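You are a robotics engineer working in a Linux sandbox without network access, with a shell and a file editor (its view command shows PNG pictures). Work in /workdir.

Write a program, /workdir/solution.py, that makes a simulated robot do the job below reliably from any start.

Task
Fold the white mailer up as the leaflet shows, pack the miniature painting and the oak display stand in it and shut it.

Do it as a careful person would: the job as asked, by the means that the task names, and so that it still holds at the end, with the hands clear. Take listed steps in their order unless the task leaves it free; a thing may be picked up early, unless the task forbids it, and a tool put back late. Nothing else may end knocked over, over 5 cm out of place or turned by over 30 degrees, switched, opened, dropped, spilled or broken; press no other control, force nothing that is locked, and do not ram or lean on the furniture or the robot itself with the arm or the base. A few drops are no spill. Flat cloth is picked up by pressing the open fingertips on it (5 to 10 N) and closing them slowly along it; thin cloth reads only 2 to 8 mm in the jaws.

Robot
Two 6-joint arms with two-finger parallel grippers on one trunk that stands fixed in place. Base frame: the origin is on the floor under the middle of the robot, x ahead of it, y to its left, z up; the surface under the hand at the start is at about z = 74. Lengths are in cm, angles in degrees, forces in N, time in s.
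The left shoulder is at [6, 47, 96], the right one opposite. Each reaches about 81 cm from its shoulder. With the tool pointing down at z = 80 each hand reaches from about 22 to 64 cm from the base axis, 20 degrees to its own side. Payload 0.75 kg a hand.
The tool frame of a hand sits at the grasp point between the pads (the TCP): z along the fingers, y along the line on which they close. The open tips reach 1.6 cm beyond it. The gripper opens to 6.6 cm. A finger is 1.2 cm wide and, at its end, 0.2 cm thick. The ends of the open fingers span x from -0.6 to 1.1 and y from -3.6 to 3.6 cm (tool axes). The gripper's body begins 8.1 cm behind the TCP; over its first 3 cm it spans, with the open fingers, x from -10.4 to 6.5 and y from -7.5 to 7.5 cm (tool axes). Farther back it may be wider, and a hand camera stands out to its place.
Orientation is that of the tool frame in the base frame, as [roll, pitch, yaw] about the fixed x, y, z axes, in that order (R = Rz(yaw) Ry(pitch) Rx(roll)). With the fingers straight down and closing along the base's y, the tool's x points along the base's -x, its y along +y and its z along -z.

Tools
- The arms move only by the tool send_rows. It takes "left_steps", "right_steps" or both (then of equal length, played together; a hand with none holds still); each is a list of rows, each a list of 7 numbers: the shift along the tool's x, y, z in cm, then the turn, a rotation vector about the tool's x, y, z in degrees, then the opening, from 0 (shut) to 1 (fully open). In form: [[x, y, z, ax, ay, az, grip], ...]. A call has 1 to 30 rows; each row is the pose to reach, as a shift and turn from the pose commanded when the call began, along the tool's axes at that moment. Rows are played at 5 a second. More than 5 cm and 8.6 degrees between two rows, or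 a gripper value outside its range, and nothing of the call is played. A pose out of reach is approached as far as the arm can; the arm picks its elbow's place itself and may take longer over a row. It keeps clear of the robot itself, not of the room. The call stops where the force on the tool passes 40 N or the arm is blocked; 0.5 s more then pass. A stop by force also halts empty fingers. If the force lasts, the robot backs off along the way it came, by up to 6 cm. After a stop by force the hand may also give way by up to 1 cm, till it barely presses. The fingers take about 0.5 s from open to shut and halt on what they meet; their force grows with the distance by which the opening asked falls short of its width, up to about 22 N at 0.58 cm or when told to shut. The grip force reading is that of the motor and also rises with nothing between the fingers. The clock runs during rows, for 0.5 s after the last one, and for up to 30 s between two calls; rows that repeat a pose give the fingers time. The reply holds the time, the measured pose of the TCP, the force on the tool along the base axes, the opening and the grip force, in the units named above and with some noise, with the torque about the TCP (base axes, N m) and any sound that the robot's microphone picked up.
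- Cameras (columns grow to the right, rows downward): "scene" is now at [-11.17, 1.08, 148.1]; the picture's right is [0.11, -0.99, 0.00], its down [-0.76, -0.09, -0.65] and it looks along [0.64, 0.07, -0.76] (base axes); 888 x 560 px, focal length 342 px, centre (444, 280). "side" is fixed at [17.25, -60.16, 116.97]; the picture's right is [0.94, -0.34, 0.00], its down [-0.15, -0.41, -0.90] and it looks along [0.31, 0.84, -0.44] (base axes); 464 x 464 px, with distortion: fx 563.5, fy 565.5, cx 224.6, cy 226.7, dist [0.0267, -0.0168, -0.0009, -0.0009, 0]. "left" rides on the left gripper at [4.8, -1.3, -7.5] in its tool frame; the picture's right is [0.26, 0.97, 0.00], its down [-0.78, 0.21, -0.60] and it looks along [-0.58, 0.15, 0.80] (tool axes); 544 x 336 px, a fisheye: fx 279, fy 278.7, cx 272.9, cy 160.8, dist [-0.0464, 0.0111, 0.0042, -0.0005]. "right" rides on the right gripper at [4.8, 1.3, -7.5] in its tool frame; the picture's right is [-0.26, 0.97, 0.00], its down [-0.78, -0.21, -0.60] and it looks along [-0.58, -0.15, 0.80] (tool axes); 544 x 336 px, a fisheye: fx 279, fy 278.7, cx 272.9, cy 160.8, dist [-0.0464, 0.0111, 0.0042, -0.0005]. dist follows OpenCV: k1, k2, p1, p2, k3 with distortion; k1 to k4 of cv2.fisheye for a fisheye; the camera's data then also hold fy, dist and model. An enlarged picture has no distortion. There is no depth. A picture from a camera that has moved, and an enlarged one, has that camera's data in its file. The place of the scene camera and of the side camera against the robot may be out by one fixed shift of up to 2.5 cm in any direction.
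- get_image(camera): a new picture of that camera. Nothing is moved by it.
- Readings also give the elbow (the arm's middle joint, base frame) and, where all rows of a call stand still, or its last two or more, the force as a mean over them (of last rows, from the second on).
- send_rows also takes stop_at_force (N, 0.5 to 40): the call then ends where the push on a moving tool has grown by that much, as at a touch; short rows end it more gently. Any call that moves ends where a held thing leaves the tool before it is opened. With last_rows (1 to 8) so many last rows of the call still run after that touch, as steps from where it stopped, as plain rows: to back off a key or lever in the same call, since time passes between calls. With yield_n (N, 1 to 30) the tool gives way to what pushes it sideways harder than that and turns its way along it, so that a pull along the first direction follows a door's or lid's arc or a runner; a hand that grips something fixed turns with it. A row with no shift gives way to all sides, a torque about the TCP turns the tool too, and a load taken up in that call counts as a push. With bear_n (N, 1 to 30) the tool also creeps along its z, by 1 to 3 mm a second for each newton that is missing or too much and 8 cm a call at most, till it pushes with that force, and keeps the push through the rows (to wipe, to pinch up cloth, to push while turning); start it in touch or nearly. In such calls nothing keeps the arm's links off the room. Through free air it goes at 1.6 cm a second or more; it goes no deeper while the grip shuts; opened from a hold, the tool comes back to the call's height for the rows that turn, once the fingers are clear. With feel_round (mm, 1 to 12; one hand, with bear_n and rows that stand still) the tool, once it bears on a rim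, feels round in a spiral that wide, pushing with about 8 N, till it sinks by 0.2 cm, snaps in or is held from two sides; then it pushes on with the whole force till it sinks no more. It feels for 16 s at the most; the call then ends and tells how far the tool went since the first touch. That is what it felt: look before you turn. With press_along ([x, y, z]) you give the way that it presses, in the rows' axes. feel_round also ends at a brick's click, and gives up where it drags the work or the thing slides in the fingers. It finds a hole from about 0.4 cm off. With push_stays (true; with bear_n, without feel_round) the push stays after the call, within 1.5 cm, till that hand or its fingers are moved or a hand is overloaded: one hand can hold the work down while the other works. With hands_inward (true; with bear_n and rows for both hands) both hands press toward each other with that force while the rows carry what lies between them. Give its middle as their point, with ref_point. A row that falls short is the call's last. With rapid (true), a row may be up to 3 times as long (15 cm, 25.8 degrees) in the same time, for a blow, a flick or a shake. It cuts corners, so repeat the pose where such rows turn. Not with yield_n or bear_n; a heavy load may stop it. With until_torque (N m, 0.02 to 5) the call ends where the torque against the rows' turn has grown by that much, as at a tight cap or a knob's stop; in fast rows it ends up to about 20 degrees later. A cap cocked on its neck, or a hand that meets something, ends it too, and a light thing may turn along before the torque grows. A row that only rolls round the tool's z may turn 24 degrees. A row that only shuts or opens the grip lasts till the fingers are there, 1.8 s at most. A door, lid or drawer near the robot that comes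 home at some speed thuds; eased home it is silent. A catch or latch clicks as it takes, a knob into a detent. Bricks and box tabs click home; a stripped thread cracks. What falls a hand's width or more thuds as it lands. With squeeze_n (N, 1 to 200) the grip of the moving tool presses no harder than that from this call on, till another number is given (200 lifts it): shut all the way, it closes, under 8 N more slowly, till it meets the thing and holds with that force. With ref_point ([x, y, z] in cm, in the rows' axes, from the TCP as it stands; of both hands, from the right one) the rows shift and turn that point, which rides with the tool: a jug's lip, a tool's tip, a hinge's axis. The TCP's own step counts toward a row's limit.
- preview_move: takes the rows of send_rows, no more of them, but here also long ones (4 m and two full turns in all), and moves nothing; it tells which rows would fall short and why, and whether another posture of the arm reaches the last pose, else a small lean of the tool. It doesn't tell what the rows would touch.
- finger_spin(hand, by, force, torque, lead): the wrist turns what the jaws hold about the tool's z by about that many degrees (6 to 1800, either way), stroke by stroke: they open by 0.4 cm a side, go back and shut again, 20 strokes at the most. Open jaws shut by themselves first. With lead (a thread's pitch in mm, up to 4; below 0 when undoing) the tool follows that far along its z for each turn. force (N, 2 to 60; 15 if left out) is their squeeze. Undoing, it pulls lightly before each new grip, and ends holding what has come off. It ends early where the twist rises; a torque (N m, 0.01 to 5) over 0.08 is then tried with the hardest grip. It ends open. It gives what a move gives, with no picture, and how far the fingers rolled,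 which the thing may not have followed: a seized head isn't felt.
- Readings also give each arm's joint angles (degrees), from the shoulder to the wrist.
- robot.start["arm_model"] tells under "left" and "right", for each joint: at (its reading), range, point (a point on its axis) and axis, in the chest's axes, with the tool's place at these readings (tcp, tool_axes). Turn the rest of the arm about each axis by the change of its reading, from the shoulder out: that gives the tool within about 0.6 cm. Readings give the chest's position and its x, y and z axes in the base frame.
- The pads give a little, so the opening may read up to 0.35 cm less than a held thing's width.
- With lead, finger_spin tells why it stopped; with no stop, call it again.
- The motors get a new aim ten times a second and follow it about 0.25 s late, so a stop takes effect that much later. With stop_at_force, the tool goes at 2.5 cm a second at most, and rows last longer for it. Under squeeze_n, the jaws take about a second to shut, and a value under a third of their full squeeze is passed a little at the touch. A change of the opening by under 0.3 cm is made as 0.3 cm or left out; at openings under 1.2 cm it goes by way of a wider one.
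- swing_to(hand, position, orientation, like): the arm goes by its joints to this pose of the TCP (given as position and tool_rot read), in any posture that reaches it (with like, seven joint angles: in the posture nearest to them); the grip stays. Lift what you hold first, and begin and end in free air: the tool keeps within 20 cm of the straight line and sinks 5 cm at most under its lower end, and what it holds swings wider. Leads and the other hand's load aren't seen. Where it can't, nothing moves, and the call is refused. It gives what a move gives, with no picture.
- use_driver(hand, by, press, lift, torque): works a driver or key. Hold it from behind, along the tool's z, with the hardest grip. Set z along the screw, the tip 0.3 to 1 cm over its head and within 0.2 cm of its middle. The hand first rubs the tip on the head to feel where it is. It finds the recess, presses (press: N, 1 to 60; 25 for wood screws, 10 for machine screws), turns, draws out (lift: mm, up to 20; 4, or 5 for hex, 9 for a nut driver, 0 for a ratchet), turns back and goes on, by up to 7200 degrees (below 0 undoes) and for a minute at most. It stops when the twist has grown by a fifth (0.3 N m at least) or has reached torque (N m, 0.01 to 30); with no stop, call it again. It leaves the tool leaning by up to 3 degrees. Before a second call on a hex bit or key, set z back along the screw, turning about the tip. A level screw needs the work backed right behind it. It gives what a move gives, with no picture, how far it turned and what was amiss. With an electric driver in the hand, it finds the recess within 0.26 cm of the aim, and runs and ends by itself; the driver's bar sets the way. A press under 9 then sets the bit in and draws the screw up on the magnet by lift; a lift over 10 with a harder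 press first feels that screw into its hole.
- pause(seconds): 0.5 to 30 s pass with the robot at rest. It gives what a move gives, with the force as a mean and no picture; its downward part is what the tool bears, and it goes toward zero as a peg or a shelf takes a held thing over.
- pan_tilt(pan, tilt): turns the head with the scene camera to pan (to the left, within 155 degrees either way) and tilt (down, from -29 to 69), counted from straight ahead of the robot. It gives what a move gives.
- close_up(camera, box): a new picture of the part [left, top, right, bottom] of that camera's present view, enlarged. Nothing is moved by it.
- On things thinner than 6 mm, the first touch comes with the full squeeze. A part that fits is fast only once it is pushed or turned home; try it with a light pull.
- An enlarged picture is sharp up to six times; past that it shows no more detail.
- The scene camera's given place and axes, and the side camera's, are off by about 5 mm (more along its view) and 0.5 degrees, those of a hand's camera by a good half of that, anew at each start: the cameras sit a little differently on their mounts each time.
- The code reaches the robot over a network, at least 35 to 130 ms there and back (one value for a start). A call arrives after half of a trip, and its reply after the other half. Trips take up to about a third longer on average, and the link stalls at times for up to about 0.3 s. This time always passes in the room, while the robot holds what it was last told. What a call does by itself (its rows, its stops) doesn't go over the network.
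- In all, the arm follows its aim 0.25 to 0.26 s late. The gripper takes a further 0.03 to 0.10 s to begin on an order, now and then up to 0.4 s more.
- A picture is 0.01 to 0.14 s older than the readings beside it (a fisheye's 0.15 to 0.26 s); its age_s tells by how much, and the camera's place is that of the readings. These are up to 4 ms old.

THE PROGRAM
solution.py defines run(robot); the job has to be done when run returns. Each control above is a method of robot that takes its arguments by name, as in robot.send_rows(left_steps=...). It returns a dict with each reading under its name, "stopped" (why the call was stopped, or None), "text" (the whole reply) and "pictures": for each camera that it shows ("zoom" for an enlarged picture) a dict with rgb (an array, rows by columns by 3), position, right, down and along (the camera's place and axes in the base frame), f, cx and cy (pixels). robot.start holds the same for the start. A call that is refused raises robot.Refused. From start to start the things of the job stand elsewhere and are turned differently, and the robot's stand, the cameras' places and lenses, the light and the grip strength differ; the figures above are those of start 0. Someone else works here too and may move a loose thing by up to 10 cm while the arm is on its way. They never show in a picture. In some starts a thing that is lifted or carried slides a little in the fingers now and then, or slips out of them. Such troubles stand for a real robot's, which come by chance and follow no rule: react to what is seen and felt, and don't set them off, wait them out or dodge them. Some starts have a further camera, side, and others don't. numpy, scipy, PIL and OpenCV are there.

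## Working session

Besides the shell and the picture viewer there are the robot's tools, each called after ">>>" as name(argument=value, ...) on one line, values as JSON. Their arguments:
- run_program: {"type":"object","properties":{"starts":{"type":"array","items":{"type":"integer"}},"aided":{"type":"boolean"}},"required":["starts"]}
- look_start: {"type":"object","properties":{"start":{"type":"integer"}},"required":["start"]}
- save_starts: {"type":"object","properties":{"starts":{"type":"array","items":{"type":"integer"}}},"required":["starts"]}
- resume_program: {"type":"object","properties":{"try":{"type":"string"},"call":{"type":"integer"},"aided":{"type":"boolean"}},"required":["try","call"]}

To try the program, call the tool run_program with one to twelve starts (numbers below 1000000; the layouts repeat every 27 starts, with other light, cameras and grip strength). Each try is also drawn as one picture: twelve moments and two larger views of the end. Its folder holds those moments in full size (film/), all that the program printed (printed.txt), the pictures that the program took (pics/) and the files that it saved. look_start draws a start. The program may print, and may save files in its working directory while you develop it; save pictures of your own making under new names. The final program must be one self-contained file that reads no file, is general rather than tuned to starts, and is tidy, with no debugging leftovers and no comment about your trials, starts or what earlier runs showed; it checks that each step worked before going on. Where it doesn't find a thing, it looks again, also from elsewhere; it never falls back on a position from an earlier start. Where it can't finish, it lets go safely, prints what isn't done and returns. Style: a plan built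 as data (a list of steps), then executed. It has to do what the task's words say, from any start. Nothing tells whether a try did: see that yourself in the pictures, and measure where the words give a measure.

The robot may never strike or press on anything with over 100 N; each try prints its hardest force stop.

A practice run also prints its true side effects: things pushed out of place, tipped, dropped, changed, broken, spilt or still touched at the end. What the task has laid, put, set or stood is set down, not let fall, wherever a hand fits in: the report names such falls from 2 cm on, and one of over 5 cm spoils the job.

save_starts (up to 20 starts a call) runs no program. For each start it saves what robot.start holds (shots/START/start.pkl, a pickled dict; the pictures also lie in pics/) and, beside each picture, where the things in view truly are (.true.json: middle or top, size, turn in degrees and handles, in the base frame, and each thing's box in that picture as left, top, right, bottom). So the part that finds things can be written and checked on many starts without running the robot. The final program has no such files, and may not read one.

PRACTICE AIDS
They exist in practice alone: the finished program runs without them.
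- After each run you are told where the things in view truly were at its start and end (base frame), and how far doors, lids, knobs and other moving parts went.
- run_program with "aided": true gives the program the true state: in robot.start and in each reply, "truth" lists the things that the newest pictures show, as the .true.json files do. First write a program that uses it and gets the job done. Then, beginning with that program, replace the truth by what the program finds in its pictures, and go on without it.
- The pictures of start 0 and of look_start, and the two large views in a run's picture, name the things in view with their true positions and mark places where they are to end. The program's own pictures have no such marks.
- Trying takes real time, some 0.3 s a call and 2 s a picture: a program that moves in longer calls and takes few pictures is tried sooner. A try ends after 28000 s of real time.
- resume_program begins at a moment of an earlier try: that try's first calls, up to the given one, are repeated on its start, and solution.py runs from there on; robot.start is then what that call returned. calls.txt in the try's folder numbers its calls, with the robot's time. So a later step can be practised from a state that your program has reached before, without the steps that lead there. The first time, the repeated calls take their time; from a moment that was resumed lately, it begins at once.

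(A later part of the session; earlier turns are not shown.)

```bash
cd /workdir && wc -l dev/*.py && cat dev/fold.py
```

```text
   376 dev/core.py
   251 dev/core_ctx10.py
   134 dev/core_old.py
   117 dev/dbg.py
    71 dev/dbg_ctx10.py
    19 dev/e1.py
    12 dev/e10.py
    11 dev/e11.py
    10 dev/e12.py
    18 dev/e13.py
    34 dev/e2.py
    38 dev/e3.py
    36 dev/e4.py
    51 dev/e5.py
    21 dev/e6.py
    38 dev/e7.py
    37 dev/e8.py
    19 dev/e9.py
   149 dev/eyes.py
   394 dev/fold.py
   205 dev/hands.py
   495 dev/job.py
   495 dev/job_ctx10.py
   373 dev/job_ctx7.py
   376 dev/job_ctx8.py
   115 dev/lib0.py
    83 dev/mock.py
    90 dev/mock_ctx10.py
    68 dev/opt.py
   235 dev/plan.py
    14 dev/q.py
    25 dev/run.py
    16 dev/sheet.py
     4 dev/sub.py
    30 dev/tools.py
   373 dev/vis.py
   200 dev/vis_ctx10.py
  5033 total


# ---------------------------------------------------------------- folding
class Folder(Hands):
    def begin(self):
        """Finds the mailer, and learns each arm's errors by looking at it from several sides."""
        self.stow()
        self.call('pan_tilt', pan=8, tilt=52)
        self.scene = self.call('get_image', camera='scene')['pictures']['scene']
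        for hand in HANDS:
            self.find_mount(hand)
        self.survey()
        for hand in HANDS:
            s, looks = SIDE[hand], 0
            self.swing(hand, self.away(hand))
            for ahead, forward, outward, spin in ((0, 0, 15, 0), (4, -35, 15, 50), (0, 30, 30, -50), (6, -15, 45, 0)):
                R = frame([-np.tan(np.radians(forward)), s*np.tan(np.radians(outward)), -1], rot('z', spin)@[-0.5, -s, 0])
                self.travel({hand: Aim(np.array([34+ahead, 9-s*11, TABLE+10]), R)})
                looks += self.look(hand)
            self.aside(hand)
            if looks < 2:
                raise Failed(f'the {hand} hand does not see the mailer')

    def straddle(self, hand, name, crease, out, length, x, goal):
        """Lifts a flap off the table: one finger stands just inside its crease, the other grips its edge, and the hand rolls.

        It does so again till the flap has been at the goal."""
        arm, R, wide = self.arms[hand], frame(-UP, x), min(OPEN, length+0.8)
        side, axis = -int(np.sign(R[:, 1]@out)), np.cross(out, UP)

        def at(roll, z=THICK, gap=wide, **more):
            return self.aim(np.array([*crease, z])-0.35*out, turn(roll*axis)@R, gap, side, **more)

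        def height(finger):
            return arm.now().tip(finger)[2]
        self.travel({hand: at(0, 7)})
        self.move({hand: at(0, 3)}, free=True)
        self.confirm(hand, {name: 5})
        self.land([hand], lambda _, z, push: at(3, z, push=push))
        self.move({hand: at(3, push=12)})
        drop = height(side)                                   # from the card to the table, as the two fingers feel it
        self.move({hand: at(-6, wide*sind(6), push=12)}, spin=3)
        drop = np.clip(drop-height(-side)-0.04, -0.2, 0.7)
        level = -np.degrees(drop/wide)
        for _ in range(5):
            angle = self.angle(name)
            grip, push, bite = 0.2+length*cosd(angle), 16 if angle < 15 else 8, 0.7 if angle < 15 else 1.5 if angle < 30 else 0.8
            self.move({hand: at(level, push=push)}, spin=3)
            if angle < 15:
                level += np.degrees((height(side)-height(-side)-drop)/wide)
            self.move({hand: at(level, gap=grip, bite=bite, push=push)}, squeeze_n=10, hold=2)
            while angle >= 30 and grip > THICK and arm.squeeze < 6.5:
                grip = max(THICK, min(grip, arm.gap)-0.6)
                angle = np.degrees(np.arccos((grip-THICK)/length))
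                self.move({hand: at(level, gap=grip, bite=bite, push=push)}, hold=1)
            roll = min(goal-angle, 52)+level
            self.move({hand: [at(roll*f, gap=max(grip-less, THICK), bite=more, push=push*ease)
                              for f, less, more, ease in ((0.3, 0.05, bite, 1), (0.6, 0.15, 1.5, 0.8), (1, 0.4, 1.5, 0.7))]}, spin=3)
            held, upright = arm.squeeze > 3, angle > 60
            self.wait(CREEP*upright)
            self.move({hand: [replace(at(0, push=3), R=arm.aim.R), at(level, push=3)]})
            self.state[name] = rest(angle+roll) if upright else 0.45*(angle+roll) if held else angle
            if not held or angle+roll > goal-11:
                break
        self.rise(hand, height=10)

    def lift_side(self, hand):
        self.straddle(hand, f'{hand} inner', (SIDE[hand]*15.92, 0), SIDE[hand]*X, 5.48, Y, 53)

    def lift_wing(self):
        self.straddle('left', 'left wing', (-8.18, 17.6), -X, 4.92, Y, 40)

    def lift_front(self, goal):
        self.straddle('left', 'front', (6, -HINGE), -Y, WALL, -X, goal)

    def fold_front(self, angle=141):
        def grip(front, gap=THICK, out=0., push=0.):
            return self.across('front', (5.5, -HINGE-2), (sind(4), cosd(4)), -X, gap, out, push, front=front)
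        above = self.aim([5.5, -HINGE-2, 8], frame(-UP, -X))
        self.travel({'left': above})
        self.confirm('left', {'front': 5})
        start = max(self.angle('front'), 69)
        self.move({'left': [above.shifted(-6*UP), grip(start, 3.)]}, free=True)
        self.pinch('left', grip(start))
        self.move({'left': [grip(front, push=5) for front in span(start, angle)]}, spin=3)
        self.wait(CREEP)
        self.move({'left': [grip(front, push=3) for front in span(angle, 84)]})
        self.state['front'] = 82
        self.move({'left': grip(84, 2.5)}, hold=1)
        self.move({'left': grip(84, 2.5, 9)})

    def raise_back(self, angle=100):
        """One finger slides in under the lifted wing, and raises the lid and with it the back wall."""
        def fork(twist, back, up):
            return frame([1, -back, -up], rot('x', twist)@-Y)

        def under(x, z, push=0.):
            return self.aim([x, 14.8, z], fork(0, 0, 0.65), OPEN, side, push)

        def arc(start, end):
            keys = [(back, (-7.7, 14.6), fork(*tool)) for back, *tool in ((18, 5, 0, 0.65), (40, 30, 0.1, 0.6), (65, 55, 0.15, 0.5), (100, 80, 0.05, 0.45))]
            return self.arc('back', keys, start, end, gap=OPEN, side=side)
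        side, start = -int(np.sign(fork(0, 0, 0.65)[2, 1])), self.angle('back')
        self.hold('right', (3, -1.6), pose(1, 0, -15, 90), 18, OPEN)
        self.travel({'left': under(-15, 5)})
        if start < 15:
            self.land(['left'], lambda _, z, push: under(-15, z, push), 0)
            self.track('left', [under(*at) for at in ((-15, 0.9), (-14, 0.7), (-12.3, 0.45), (-10.5, 0.35), (-8.9, 0.35), (-8.6, 1.5), (-7.9, 2.2))])
        else:
            self.move({'left': self.beside(arc(start-10, angle)[0], [-8, 0, 1], [0, 0, 0])})
        self.move({'left': arc(max(20, start-10), angle)}, step=1.)
        self.firm('left')
        self.wait(CREEP)
        self.state['back'] = rest(angle+4)
        self.move({'left': arc(angle, 45)+self.beside(arc(angle, 45)[-1], [-9, 0.5, 4])})
        self.rise(*HANDS)

    def fold_back(self, angle=143):
        """The lid is taken from the side and swung over the floor; the other hand holds the floor till the lid needs its room."""
        def grip(back, gap=THICK, out=0.):
            lid = self.angle('lid') if gap > THICK else np.interp(back, [85, 112], [0, -7])
            return self.across('lid', (-6.8, 15.3), (cosd(33), -sind(33)), Y, gap, out, np.interp(back, [85, 105], [0, 3]), back=back, lid=lid)
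        self.hold('right', (1, -1.2), pose(1, 3, -21, 90))
        start = self.angle('back')
        self.travel({'left': grip(start, 5.5, 9)})
        self.move({'left': grip(start, 5.5)}, free=True)
        self.pinch('left', grip(start))
        self.move({'left': [grip(back) for back in span(start, 112)]})
        self.move({'right': self.beside(self.arms['right'].aim.eased(), [0, 0, 0], [0.5, -2.5, 7.5], [22, -5, 11])}, step=3.)
        self.move({'left': [grip(back) for back in span(112, angle)]})
        self.wait(CREEP)
        self.move({'left': [grip(back) for back in span(angle, 83)]})
        self.state.update(back=82, lid=0)
        self.move({'left': grip(83, 5.5)}, hold=1)
        self.move({'left': grip(83, 5.5, 9)})

    def flatten_wing(self, angle=-24):
        """The wing that was lifted is bent back, or it would stand in the way of the side wall."""
        def grip(wing, gap=THICK, out=0.):
            return self.across('left wing', (-10.9, 17.9), (cosd(33), -sind(33)), Y, gap, out, **{'left wing': wing})
        self.steady('right')
        start = self.angle('left wing')
        self.travel({'left': grip(start, 4., 6)})
        self.move({'left': grip(start, 4.)}, free=True)
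        self.pinch('left', grip(start))
        self.move({'left': [grip(wing) for wing in span(start, angle)]})
        self.wait(3)
        self.move({'left': [grip(wing) for wing in span(angle, -3)]})
        self.state['left wing'] = -3
        self.move({'left': grip(-3, 3.)}, hold=1)
        self.move({'left': grip(-3, 3., 6)})
        self.rise('right')

    def fold_ears(self, hand, angle=140):
        s = SIDE[hand]
        self.steady(OTHER[hand])
        for end, e, tools in (('back', 1, [(50, -13, -88), (43, -22, -90), (47, -28, -100)]), ('front', -1, [(42, 0, 0), (45, -7, 0), (45, -8, 0)])):
            name, keys = f'{hand} {end} ear', [(a, (s*13., e*8.3), pose(s, *tool)) for a, tool in zip((0, 70, 140), tools)]
            if self.angle(name) > 76:
                continue
            path = self.arc(name, keys, self.angle(name)-3, angle)
            high, *near = self.beside(path[0], [s*6, e*1.5, 8], [s*4, e*1.5, 3], [0, e*1.2, 0])
            self.travel({hand: high})
            self.move({hand: near}, free=True)
            self.move({hand: path}, step=1.)
            self.firm(hand)
            self.wait(CREEP)
            self.state[name] = rest(angle)
            path = self.arc(name, keys, angle, rest(angle)-12)
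            self.move({hand: path}, step=1.5)
            self.move({hand: self.beside(path[-1], [s*2, 0, 1], [s*6, 0, 7])})
        self.rise(*HANDS)

    def brace(self, hand):
        """Holds both walls upright: the hand's camera block bears on the front wall, and the fingers pull the back ear down."""
        s, y = SIDE[hand], -5.72

        def at(y, tilt, gap, up=0., push=0.):
            R = pose(s, 0, -tilt, -90)
            return self.aim([s*(8.99+0.3*(gap > THICK)), y, 5.7+up]-R@BLOCK, R, gap, push=push, bite=1.5*(gap <= THICK))
        clear = -HINGE-1.3-WALL*cosd(self.angle('front'))
        for _ in range(3):
            self.steady(OTHER[hand])
            self.travel({hand: [at(clear, 52, 3.6, 6), at(clear, 52, 3.6)]})
            self.move({hand: at(y, 52, 3.6)}, step=0.6)
            self.pinch(hand, at(y, 52, THICK), 9)
            self.move({hand: at(y, 45, THICK, push=9)}, step=0.3, spin=2)
            self.pinch(hand, self.arms[hand].aim)
            self.rise(OTHER[hand])
            self.aside(OTHER[hand])
            if self.square_walls(hand):
                return
            y += np.clip((175-sum(map(self.angle, WALLS)))/14, -0.7, 0.15)
            self.unbrace(hand)
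            self.state.update(dict.fromkeys(WALLS, 82))
        raise Failed('the front and back walls do not stand upright')

    def square_walls(self, hand):
        """Tells if a side would fit between the braced walls. Turning the hand about the back crease evens out their leans."""
        for _ in range(4):
            if not self.measure(WALLS):
                raise Failed('the mailer is not where it was')
            front, back = map(self.angle, WALLS)
            if 84.3 < front < 90.5 and 85 < back < 91.2:
                return True
            if not 170 < front+back < 181:
                break
            aim, crease, R = self.arms[hand].aim, placed(self.state)['floor'][1]+HINGE*self.axes[:, 1], turn((front+1-back)/2*self.axes[:, 0])
            self.move({hand: replace(aim, at=crease+R@(aim.at-crease), R=R@aim.R)}, spin=1.5)
        return False

    def unbrace(self, hand):
        aim = self.arms[hand].aim.eased()
        self.move({hand: [aim, aim.eased(gap=3., bite=0.)]}, hold=2)
        self.move({hand: self.beside(self.arms[hand].aim, [0, -2.3, 0.5], [0, -2.6, 8])})

    def raise_side(self, hand):
        """The lower finger of the open hand goes in under the inner wall, and lifts the whole side against the ears."""
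        s, R = SIDE[hand], pose(SIDE[hand], 47, -10, -90)
        side = -int(np.sign(R[2, 1]))

        def under(x, z):
            return self.aim([s*x, -1.8, z], R, OPEN, side)

        def lift(start, end):
            return [self.against(f'{hand} inner', 31, (s*17.92, -1.8), R, OPEN, side, **{f'{hand} outer': outer, f'{hand} top': 5})
                    for outer in span(start, end)]
        self.travel({hand: under(24, 6)})
        self.move({hand: under(22.6, 0.9)}, free=True)
        self.move({hand: [under(17.6, 0.9), *lift(8, 88)]}, step=1.)
        self.wait(3)
        self.state.update({f'{hand} outer': 43, f'{hand} top': 1, f'{hand} inner': 24})
        path = lift(88, 25)
        self.move({hand: [*path, path[-1].shifted(-7*path[-1].R[:, 2])]})
        self.aside(hand)

    def side_path(self, hand, shapes, y):
        """Aims for a fingertip on the inner wall. A shape holds the three creases' angles, the hand's lean, the tip's distance from the inner
        crease, its push inward and down, and the room that the other finger leaves behind the outer wall."""
        s, aims = SIDE[hand], []
        for i in np.arange(0, len(shapes)-0.9, 1/3):
            outer, top, inner, tilt, reach, inward, down, spare = (np.interp(i, range(len(shapes)), v) for v in shapes.T)
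            R, creases = pose(s, tilt, np.interp(tilt, [8, 30], [-24, -10]), -90), {f'{hand} outer': outer, f'{hand} top': top}
            aim = self.against(f'{hand} inner', inner, (s*(15.92+reach), y), R, side=int(np.sign(-s*R[0, 1])), **creases)
            axes, origin = placed({**self.state, **creases})[f'{hand} outer']
            behind = np.max(aim.side*(aim.at-origin-np.array([[s*15.22, 0, -THICK/2], [s*13, 0, -THICK/2]])@axes.T)@aim.R[:, 1])
            aims.append(replace(aim, gap=float(np.clip(behind+spare, 3*(outer < 89 and spare > 0.5), OPEN)), push=self.axes@[-s*inward, 0, -down]))
        return aims

    def roll_side(self, hand):
        """One finger rolls the inner wall over the ears and down."""
        shapes = np.array([(0, 0, 0, 52, 1.5, 0, 0, 1), (65, 4, 28, 42, 1.5, 1, 0, 1), (90, 5, 30, 32, 1.5, 2, 1, 1),
                           (91, 15, 52, 26, 1.5, 7, 4, 1), (91, 45, 55, 20, 1.8, 6, 6, 0.8), (91, 72, 58, 14, 2.4, 3, 6, 0.5),
                           (90, 88, 58, 8, 3.5, 0, 4, 0.3), (90, 92, 62, 2, 5., 0, 2, 0.2)])
        shapes[:, :3] = np.maximum(shapes[:, :3], [self.angle(f'{hand} {part}')-less for part, less in (('outer', 4), ('top', 0), ('inner', 0))])
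        if self.angle(f'{hand} top') > 15:                    # the inner wall lies too flat to be pushed inward: the other finger has to do it
            shapes[1:4, 7] = 0.1
        path = self.side_path(hand, shapes, -1.2)
        self.travel({hand: self.beside(path[0], [SIDE[hand]*5, 0, 5], [SIDE[hand]*2, 0, 0.5])})
        for part in (path[:13], path[13:16], path[16:19], path[19:]):
            self.move({hand: part}, step=1., squeeze_n=12)

    def side_grip(self, hand, gap, z=1.5, **more):
        return self.aim([SIDE[hand]*8.97, -1.2, z], pose(SIDE[hand], 0, -23, -90), gap, **more)

    def clamp_side(self, hand):
        """Squeezes the rolled side low down; a little higher, if its tabs jam on the floor."""
        for z in (1.5, 1.7, 1.9, 2.2):
            self.grip(hand, self.side_grip(hand, 0.9, z, bite=1.), 22)
            if self.arms[hand].gap < 1.05:
                return

    def press_home(self, hand):
        """Drags the clamped inner wall down till its tabs click into the slots."""
        for again in range(3):
            if again:
                self.clamp_side(hand)
            aim = self.arms[hand].aim
            for push in (9, 13, 16, 16):
                if not self.clicked:
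                    self.move({hand: aim.shifted(-0.4*UP, push=-push*UP)}, hold=1)
                    self.wait(3)
            self.move({hand: [aim, self.side_grip(hand, 2.5)]}, hold=1)
            if self.clicked:
                return

    def lock_side(self, hand):
        s, holder = SIDE[hand], OTHER[hand]
        hold, free = (self.hold_box, self.free_box) if self.locked(holder) else (self.brace, self.unbrace)
        hold(holder)
        for _ in range(3):
            if self.measure([f'{hand} outer']) and self.angle(f'{hand} outer') > 26:
                break
            self.raise_side(hand)
        else:
            raise Failed(f'the {hand} side does not stay up')
        self.roll_side(hand)
        self.clicked = False
        self.clamp_side(hand)
        free(holder)
        self.press_home(hand)
        self.state.update(zip(family(f'{hand} outer'), LOCKED), **dict.fromkeys(EARS[hand], 90))
        wide = self.beside(self.side_grip(hand, OPEN), [s*0.5, -1.3, 3])[0]
        self.move({hand: [wide, *self.beside(wide.shifted(-7*wide.R[:, 2]), [s*1.5, 0, 0])]})

    def fold_tuck(self, angle=110):
        """The tuck flap is only bent, not held, so that its spring will keep the lid shut."""
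        def grip(tuck, gap=THICK, out=0.):
            return self.across('tuck', (5.6, 25.6), (-cosd(10), -sind(10)), Y, gap, out, tuck=tuck)
        self.hold_box('left')
        start, end = self.angle('tuck'), 0.45*angle
        self.travel({'right': grip(start, 4., 6)})
        self.move({'right': grip(start, 4.)}, free=True)
        self.pinch('right', grip(start))
        self.move({'right': [grip(tuck) for tuck in (*span(start, angle), angle, angle, *span(angle, end))]})
        self.state['tuck'] = end
        self.move({'right': grip(end, 3.)}, hold=1)
        self.move({'right': grip(end, 3., 7)})
        self.free_box('left')

    def bend_wing(self, hand, angle=120):
        s, name = SIDE[hand], f'{hand} wing'

        def grip(wing, gap=THICK, out=0.):
            return self.across(name, (s*10.9, 17.9), (-s*cosd(24), -sind(24)), -Y, gap, out, **{name: wing})
        away, near = self.away(hand), grip(self.angle(name), 4.)
        high = replace(near, at=away.at+(HAND+TIP[2])*(near.R-away.R)[:, 2])
        self.aside(*HANDS)
        self.swing(hand, high, flipped=True)
        self.press_side(OTHER[hand], -1)
        start = self.angle(name)
        self.move({hand: grip(start, 4., 6)}, step=3., free=True)
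        self.move({hand: grip(start, 4.)}, free=True)
        self.pinch(hand, grip(start))
        self.move({hand: [grip(wing) for wing in span(start, angle)]})
        self.wait(CREEP)
        self.state[name] = rest(angle)
        self.move({hand: [grip(wing) for wing in span(angle, rest(angle))]})
        self.move({hand: grip(rest(angle), 3.)}, hold=1)
        self.move({hand: [grip(rest(angle), 3., 6), high]}, step=3., spin=7.5)
        self.leave(OTHER[hand])
        self.aside(OTHER[hand])
        self.swing(hand, away)

    def fold_wing(self, hand, angle=160):
        """Squeezes a wing onto the lid, with one fingertip on the wing and the other behind the lid."""
        s, name, R = SIDE[hand], f'{hand} wing', pose(SIDE[hand], 62, 0, 180)

        def squeeze(wing, off=0.):
            axes, origin = placed(self.state)['lid']
            aim = self.against(name, wing, (s*12.1, 17.6), R, side=-int(np.sign(R[1, 1])), off=off)
            return replace(aim, gap=float(np.clip((aim.at-origin)@axes[:, 2]+THICK/2+np.interp(wing, [100, 135], [0.8, 0]), 0, OPEN)))
        self.hold_box(OTHER[hand])
        start = self.angle(name)
        self.travel({hand: squeeze(start, 5)})
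        self.move({hand: squeeze(start, 1)}, free=True)
        for a, b in ((start, max(start, 90)), (max(start, 90), 130), (130, angle)):
            self.move({hand: [squeeze(wing) for wing in span(a, b, 7)]}, step=1., squeeze_n=22)
        self.wait(CREEP)
        aim = self.arms[hand].aim
        behind = replace(aim, at=aim.tip(-aim.side), side=-aim.side, gap=OPEN-0.6)
        self.move({hand: [behind, *self.beside(replace(behind, gap=OPEN), [0, 0.6, 0], [0, 0.6, 0], [s*10, 0.6, 2])]})
        self.state[name] = rest(angle)
        self.free_box(OTHER[hand])

    def cup(self, lid, tuck):
        """The left hand with one finger on the lid and the other on the tuck flap."""
        panels, spots = placed({**self.state, 'lid': lid, 'tuck': tuck}), {'lid': (-1.5, 19.5), 'tuck': (-1.5, 25.3)}
        ends = {name: panels[name][1]+panels[name][0]@[*spot, 0] for name, spot in spots.items()}
        for _ in range(3):
            across = unit((ends['tuck']-ends['lid'])@self.axes*[0, 1, 1])
            R = frame(cosd(58)*np.cross(X, across)+sind(58)*X, X)
            side = int(np.sign(R[:, 1]@across))
            on_lid = self.against('lid', lid, spots['lid'], R, side=-side, tuck=tuck)
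            ends = {'lid': on_lid.at, 'tuck': self.against('tuck', tuck, spots['tuck'], R, side=side, lid=lid).at}
        return replace(on_lid, gap=np.linalg.norm(ends['tuck']-ends['lid']))

    def shut(self):
        """The tuck flap is steered in behind the front wall; then its finger rolls away, and the other presses the lid home."""
        self.press_side('right', 1)
        path = [self.cup(*shape) for shape in ((12, 80), (21, 90), (30, 100), (38, 108), (45, 116), (52, 118), (58, 120), (63, 119), (67, 117), (70, 115))]
        self.travel({'left': self.beside(path[0], [-3, 5, 5])})
        for part in (path[:1], path[1:3], path[3:5], path[5:7], path[7:8], path[8:]):
            self.move({'left': part}, step=1.)
        for lid, f, gap, force in ((72, 0.45, 4.1, 2), (74, 0.85, 5., 2), (77, 1, OPEN, 2), (85, 1, OPEN, 2), (91, 1, OPEN, 3), (91, 1, OPEN, 10)):
            R = blend(self.axes.T@path[-1].R, pose(-1, 50, -8, 180), f)
            self.move({'left': self.against('lid', lid, (-1.5, 19.5), R, gap, path[-1].side, force=force)}, step=0.7)
        self.wait(CREEP)
        proud = -self.arms['left'].miss(self.arms['left'].aim)[2]
        self.state.update(lid=90, tuck=90)
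        self.rise('left')
        self.leave('right')
        if proud > 0.7:
            raise Failed(f'the lid stays {proud:.1f} cm open')
```

```bash
cd /workdir && cat dev/plan.py && cat dev/mk.sh && cat dev/sub.py
```

```text
# ---------------------------------------------------------------- packing
LOW_GRIP = 0.45                                               # height of the fingertips beside a thing that is taken


class Job(Folder):
    load = None                                               # the thing in a hand

    def find(self, thing):
        """Where a thing lies. It is sought with the hands aside, then with them out of view, then by its hand's camera."""
        state = self.spot(thing, 'scene')
        if not state:
            self.stow()
            state = self.spot(thing, 'scene')
        for x in (34, 46, 54):
            if not state:
                self.swing(thing.hand, Aim(np.array([x, thing.parking[1], TABLE+20]), frame([0.3, 0, -1], -X)))
                state = self.spot(thing, thing.hand)
        if not state:
            raise Failed(f'the {thing.name} cannot be found')
        self.aside(*HANDS)
        return state

    def over_thing(self, state, grip, out=0., up=0., **more):
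        """The aim for taking a thing, drawn back by out and raised by up; grip gives the tool's axes in the thing's frame."""
        R = rot('z', state['yaw'])@grip
        return Aim(np.array([state['x'], state['y'], TABLE+LOW_GRIP+up])-out*R[:, 2], R, **more)

    def take(self, thing, state, grip):
        hand, arm, width = thing.hand, self.arms[thing.hand], thing.size[1]
        self.travel({hand: self.over_thing(state, grip, 8, 3)})
        for out in (8, 4):
            self.move({hand: self.over_thing(state, grip, out)}, free=True)
            seen = self.spot(thing, hand, state)
            if not seen or np.hypot(seen['x']-state['x'], seen['y']-state['y']) > 2.5:
                raise Failed(f'the {thing.name} is not where it was')
            state.update(seen, yaw=(seen['yaw']-state['yaw']+90) % 180-90+state['yaw'])
        self.move({hand: self.over_thing(state, grip, 2.2)}, free=True)
        self.move({hand: self.over_thing(state, grip)}, step=0.7)
        if arm.miss(arm.aim)[2] < -0.7:
            raise Failed(f'a finger came down on the {thing.name}')
        self.grip(hand, self.over_thing(state, grip, gap=width, bite=1.5), 16)
        self.load = thing
        self.check_grip()

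    def check_grip(self):
        thing = self.load
        if abs(self.arms[thing.hand].gap-thing.size[1]+0.1) > 0.45:
            self.load = None
            raise Failed(f'the {thing.name} is not in the hand')

    def let_go(self, gap):
        hand, self.load = self.load.hand, None
        self.move({hand: self.arms[hand].aim.eased(gap=gap, bite=0.)}, hold=2)
        self.move({hand: self.arms[hand].aim.shifted(3*UP)}, step=1.)
        self.rise(hand, height=12)

    def set_down(self):
        """Puts what is held on the table, beside the mailer."""
        hand = self.load.hand
        aim = self.arms[hand].aim.eased()
        x = SIDE[hand]*(aim.at-self.origin)@self.axes[:, 0]
        if x < 20 and self.angle('front') > 20:
            self.rise(hand, height=9)
            self.move({hand: self.beside(self.arms[hand].aim, [SIDE[hand]*(20-x), -2, 0])})
        aim = self.arms[hand].aim
        self.move({hand: aim.shifted((TABLE+LOW_GRIP-aim.at[2])*UP)}, step=1.)
        self.let_go(OPEN)

    def packing_grip(self, thing, state):
        """The grip that will lay a thing in the mailer from front to back, and how cramped it is where the thing lies."""
        grips = [rot('z', turned)@pose(SIDE[thing.hand], 0, -15, 90) for turned in (90, -90)]
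        cramps = [self.arms[thing.hand].cramp(*(self.over_thing(state, grip, out) for out in (9, 0))) for grip in grips]
        return grips[np.argmin(cramps)], min(cramps)

    def park(self, thing):
        """Moves a thing, just above the table, to where the folding leaves it alone and it is easy to take."""
        hand, state = thing.hand, self.find(thing)
        inmost = np.min(-SIDE[hand]*(np.concatenate(thing.faces(state))[:, 1]-thing.parking[1]))
        if inmost > -2 and self.packing_grip(thing, state)[1] < 0.3:
            return

        def carry(grip, turned):
            ends = [[state[k] for k in PLACE], [*thing.parking, state['yaw']+turned]]
            return [self.over_thing(dict(zip(PLACE, at)), grip, 0, 1.5, gap=thing.size[1], bite=1.5) for at in np.linspace(*ends, 12)]

        def cost(way):
            along, across, spin, turned = way
            cramp = self.arms[hand].cramp(*carry(pose(1, along, across, spin), turned))
            return cramp+abs(along)/300+abs(across)/40+abs(turned)/1000
        ways = product((0, 15, -15, 30, -30, 40, -40), (0, 10, -10), (0, 180), (-state['yaw'] % 180, -state['yaw'] % 180-180))
        *lean, turned = min(ways, key=cost)
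        self.take(thing, state, pose(1, *lean))
        self.rise(hand, height=LOW_GRIP+1.5)
        path = carry(pose(1, *lean), turned)
        self.move({hand: path}, free=True)
        self.check_grip()
        self.move({hand: path[-1].shifted(-1.5*UP)}, step=0.5)
        self.let_go(OPEN)

    def in_box(self, state):
        x, y, _ = (np.array([state['x'], state['y'], TABLE])-self.origin)@self.axes
        return abs(x) < 8.5 and abs(y) < 5.5

    def pack(self, thing):
        hand, s, state = thing.hand, SIDE[thing.hand], self.find(thing)
        if self.in_box(state):
            return
        if self.packing_grip(thing, state)[1] > 1:
            self.park(thing)
            self.aside(hand)
            state = self.find(thing)
        self.take(thing, state, self.packing_grip(thing, state)[0])

        def at(x, y, z):
            return self.aim([x, y, z], pose(s, 0, -15, 90), thing.size[1], bite=1.5)
        x, y = thing.seat
        self.rise(hand, height=3)
        self.check_grip()
        ways = (self.arms[hand].aim, at(s*24.5, -6, 4))
        self.travel({hand: [*(replace(aim, R=frame(-UP, aim.R[:, 0])) for aim in ways), at(s*21, -4, 4)]})      # upright, it needs less room to turn
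        self.check_grip()
        self.move({hand: [at(s*18, -4, 8.5), at(s*13, -3, 9)]}, step=3., free=True)
        self.confirm(hand)
        self.move({hand: at(x, -2, 8.5)}, free=True)
        y -= self.slide(thing)
        self.move({hand: at(x, y, 7.5)}, step=1., free=True)
        self.check_grip()
        self.move({hand: at(x, y, LOW_GRIP+THICK)}, step=0.7)
        if self.arms[hand].miss(self.arms[hand].aim)[2] < -1.3:
            raise Failed(f'the {thing.name} does not go down into the mailer')
        self.let_go(thing.size[1]+0.6)
        self.aside(hand)
        self.survey()
        if not self.in_box(self.find(thing)):
            raise Failed(f'the {thing.name} is not in the mailer')

    def slide(self, thing):
        """How far a thing that is held over the mailer sits toward the lid in the jaws."""
        view, tip = self.view(thing.hand, self.picture(thing.hand))[0], self.arms[thing.hand].now().at
        state = dict(zip('xyz', tip+(thing.size[2]/2-LOW_GRIP)*UP), yaw=self.state['yaw']+90)
        state = thing.fit(view, state, dict(x=0.3, y=0.3, z=0.2, yaw=1, pitch=4))
        return (thing.pose(state)[0]-tip)@self.axes[:, 1]

    def retreat(self):
        """Sets down what is held and takes the hands away, the one that moved last first."""
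        for hand in self.order[::-1]:
            for _ in range(3):
                try:
                    if self.load and self.load.hand == hand:
                        self.set_down()
                    self.withdraw(hand)
                    break
                except Failed as trouble:
                    print(f'Taking the {hand} hand away: {trouble}')


# ---------------------------------------------------------------- the plan
@dataclass
class Step:
    what: str
    do: Callable
    args: tuple = ()
    station: tuple = None                                     # x, y and yaw that the mailer needs for it
    goal: dict = field(default_factory=dict)                  # the least angles at which creases have to stay after it
    also: tuple = ()                                          # other creases that it may move
    most: float = 180                                         # the angle that the goal's creases must not stay over


PAINTING = Thing('miniature painting', (10, 5, 1.8), 0., 'left', (42, 49), (-2.75, 0.6))
STAND = Thing('oak display stand', (7, 4.2, 1.7), -0.48, 'right', (48, -25.5), (3.2, 0.8))
NEAR, TURNED, MIDDLE = (33, 1, -90), (33, 9, -65), (37.5, 4, -90)
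TRIES = 5
PLAN = [
    Step('find the mailer', Job.begin),
    Step('move the stand clear of the folding', Job.park, (STAND,)),
    Step('move the painting clear of the folding', Job.park, (PAINTING,)),
    Step('lift the left side off the table', Job.lift_side, ('left',), NEAR, {'left inner': 15}),
    Step('lift the right side off the table', Job.lift_side, ('right',), NEAR, {'right inner': 15}),
    Step('lift the left wing off the table', Job.lift_wing, (), TURNED, {'left wing': 5}),
    Step('lift the front wall off the table', Job.lift_front, (33,), TURNED, {'front': 6}),
    Step('raise the front wall', Job.lift_front, (116,), TURNED, {'front': 52}),
    Step('fold the front wall up', Job.fold_front, (), TURNED, {'front': 72}),
    Step('raise the back wall', Job.raise_back, (), TURNED, {'back': 48}),
    Step('fold the back wall up', Job.fold_back, (), MIDDLE, {'back': 76}, ('front',)),
    Step('flatten the left wing again', Job.flatten_wing, (), MIDDLE, {'left wing': -15}, WALLS, 3),
    Step('fold the right ears in', Job.fold_ears, ('right',), MIDDLE, dict.fromkeys(EARS['right'], 75), WALLS),
    Step('fold the left ears in', Job.fold_ears, ('left',), MIDDLE, dict.fromkeys(EARS['left'], 75), WALLS),
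    Step('fold and lock the left side', Job.lock_side, ('left',), MIDDLE, {'left outer': 82}, WALLS+EARS['right']),
    Step('push the right ears back in', Job.fold_ears, ('right',), MIDDLE, dict.fromkeys(EARS['right'], 75), WALLS),
    Step('fold and lock the right side', Job.lock_side, ('right',), MIDDLE, {'right outer': 82}, WALLS),
    Step('pack the painting', Job.pack, (PAINTING,), MIDDLE),
    Step('pack the stand', Job.pack, (STAND,), MIDDLE),
    Step('fold the tuck flap', Job.fold_tuck, (), MIDDLE, {'tuck': 35}, ('lid',)),
    Step('bend the right wing', Job.bend_wing, ('right',), MIDDLE, {'right wing': 58}, ('lid',)),
    Step('bend the left wing', Job.bend_wing, ('left',), MIDDLE, {'left wing': 58}, ('lid',)),
    Step('fold the right wing in', Job.fold_wing, ('right',), MIDDLE, {'right wing': 88}, ('lid', 'tuck')),
    Step('fold the left wing in', Job.fold_wing, ('left',), MIDDLE, {'left wing': 88}, ('lid', 'tuck')),
    Step('shut the lid', Job.shut, (), MIDDLE, {'lid': 86})]


def carry_out(job, step):
    """Does a step, and does it again till it is seen to have worked. Tells whether it has."""
    creases = [name for name in PANELS if name in (*step.also, *step.goal)]

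    def short():
        return [f'the {name} is at {job.angle(name):.0f} degrees' for name, least in step.goal.items() if not least <= job.angle(name) <= step.most]
    for attempt in range(TRIES):
        try:
            if attempt and job.scene:
                job.survey(creases)
            if short() or not step.goal:
                job.anchor()
                if step.station:
                    job.place(step.station)
                step.do(job, *step.args)
                job.aside(*HANDS)
                job.survey(creases)
            if short():
                raise Failed(', '.join(short()))
            return True
        except Failed as trouble:
            print(f'Try {attempt+1} to {step.what}: {trouble}')
            job.retreat()
    return False


def run(robot):
    job = Job(robot)
    for i, step in enumerate(PLAN):
        if not carry_out(job, step):
            print('Not done:', '; '.join(left.what for left in PLAN[i:]))
            return
    print('The mailer is folded, packed and shut.')
#!/bin/sh
# mk.sh final | mk.sh dev ['extra python'] [RUN_START]: builds solution.py; with RUN_START (e.g. 061_start4) embeds its checkpoints
cd /workdir; cat dev/core.py dev/vis.py dev/eyes.py dev/hands.py dev/fold.py dev/plan.py > solution.py
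[ "$1" = dev ] && { cat dev/dbg.py >> solution.py; echo "$2" >> solution.py; }
[ -n "$3" ] && python3 - $3 <<'P'
import sys,pickle,base64,zlib
d='/workdir/runs/'+sys.argv[1]; raw=open(d+'/ckpt.pkl','rb').read(); ck=pickle.loads(raw)
open('/workdir/solution.py','a').write(f"\nimport base64, zlib\nSAVED = pickle.loads(zlib.decompress(base64.b64decode({base64.b64encode(zlib.compress(raw))!r})))\n")
calls=[l.split() for l in open(d+'/calls.txt') if l[0].isdigit()]
print(sys.argv[1], '; '.join(f"{v[0]}@{min((c for c in calls if 'pause' in ' '.join(c)),key=lambda c:abs(float(c[1])-t))[0]}" for t,v in list(ck.items())))
P
python3 -m py_compile solution.py
def sub(f, a, b, n=1):
    s = open(f'/workdir/dev/{f}.py').read(); assert s.count(a) == n, (f, a, s.count(a)); open(f'/workdir/dev/{f}.py', 'w').write(s.replace(a, b))
def swap(f, first, last, new):
    s = open(f'/workdir/dev/{f}.py').read(); a = s.index(first); b = s.index(last, a+1); open(f'/workdir/dev/{f}.py', 'w').write(s[:a]+new+s[b:])
```

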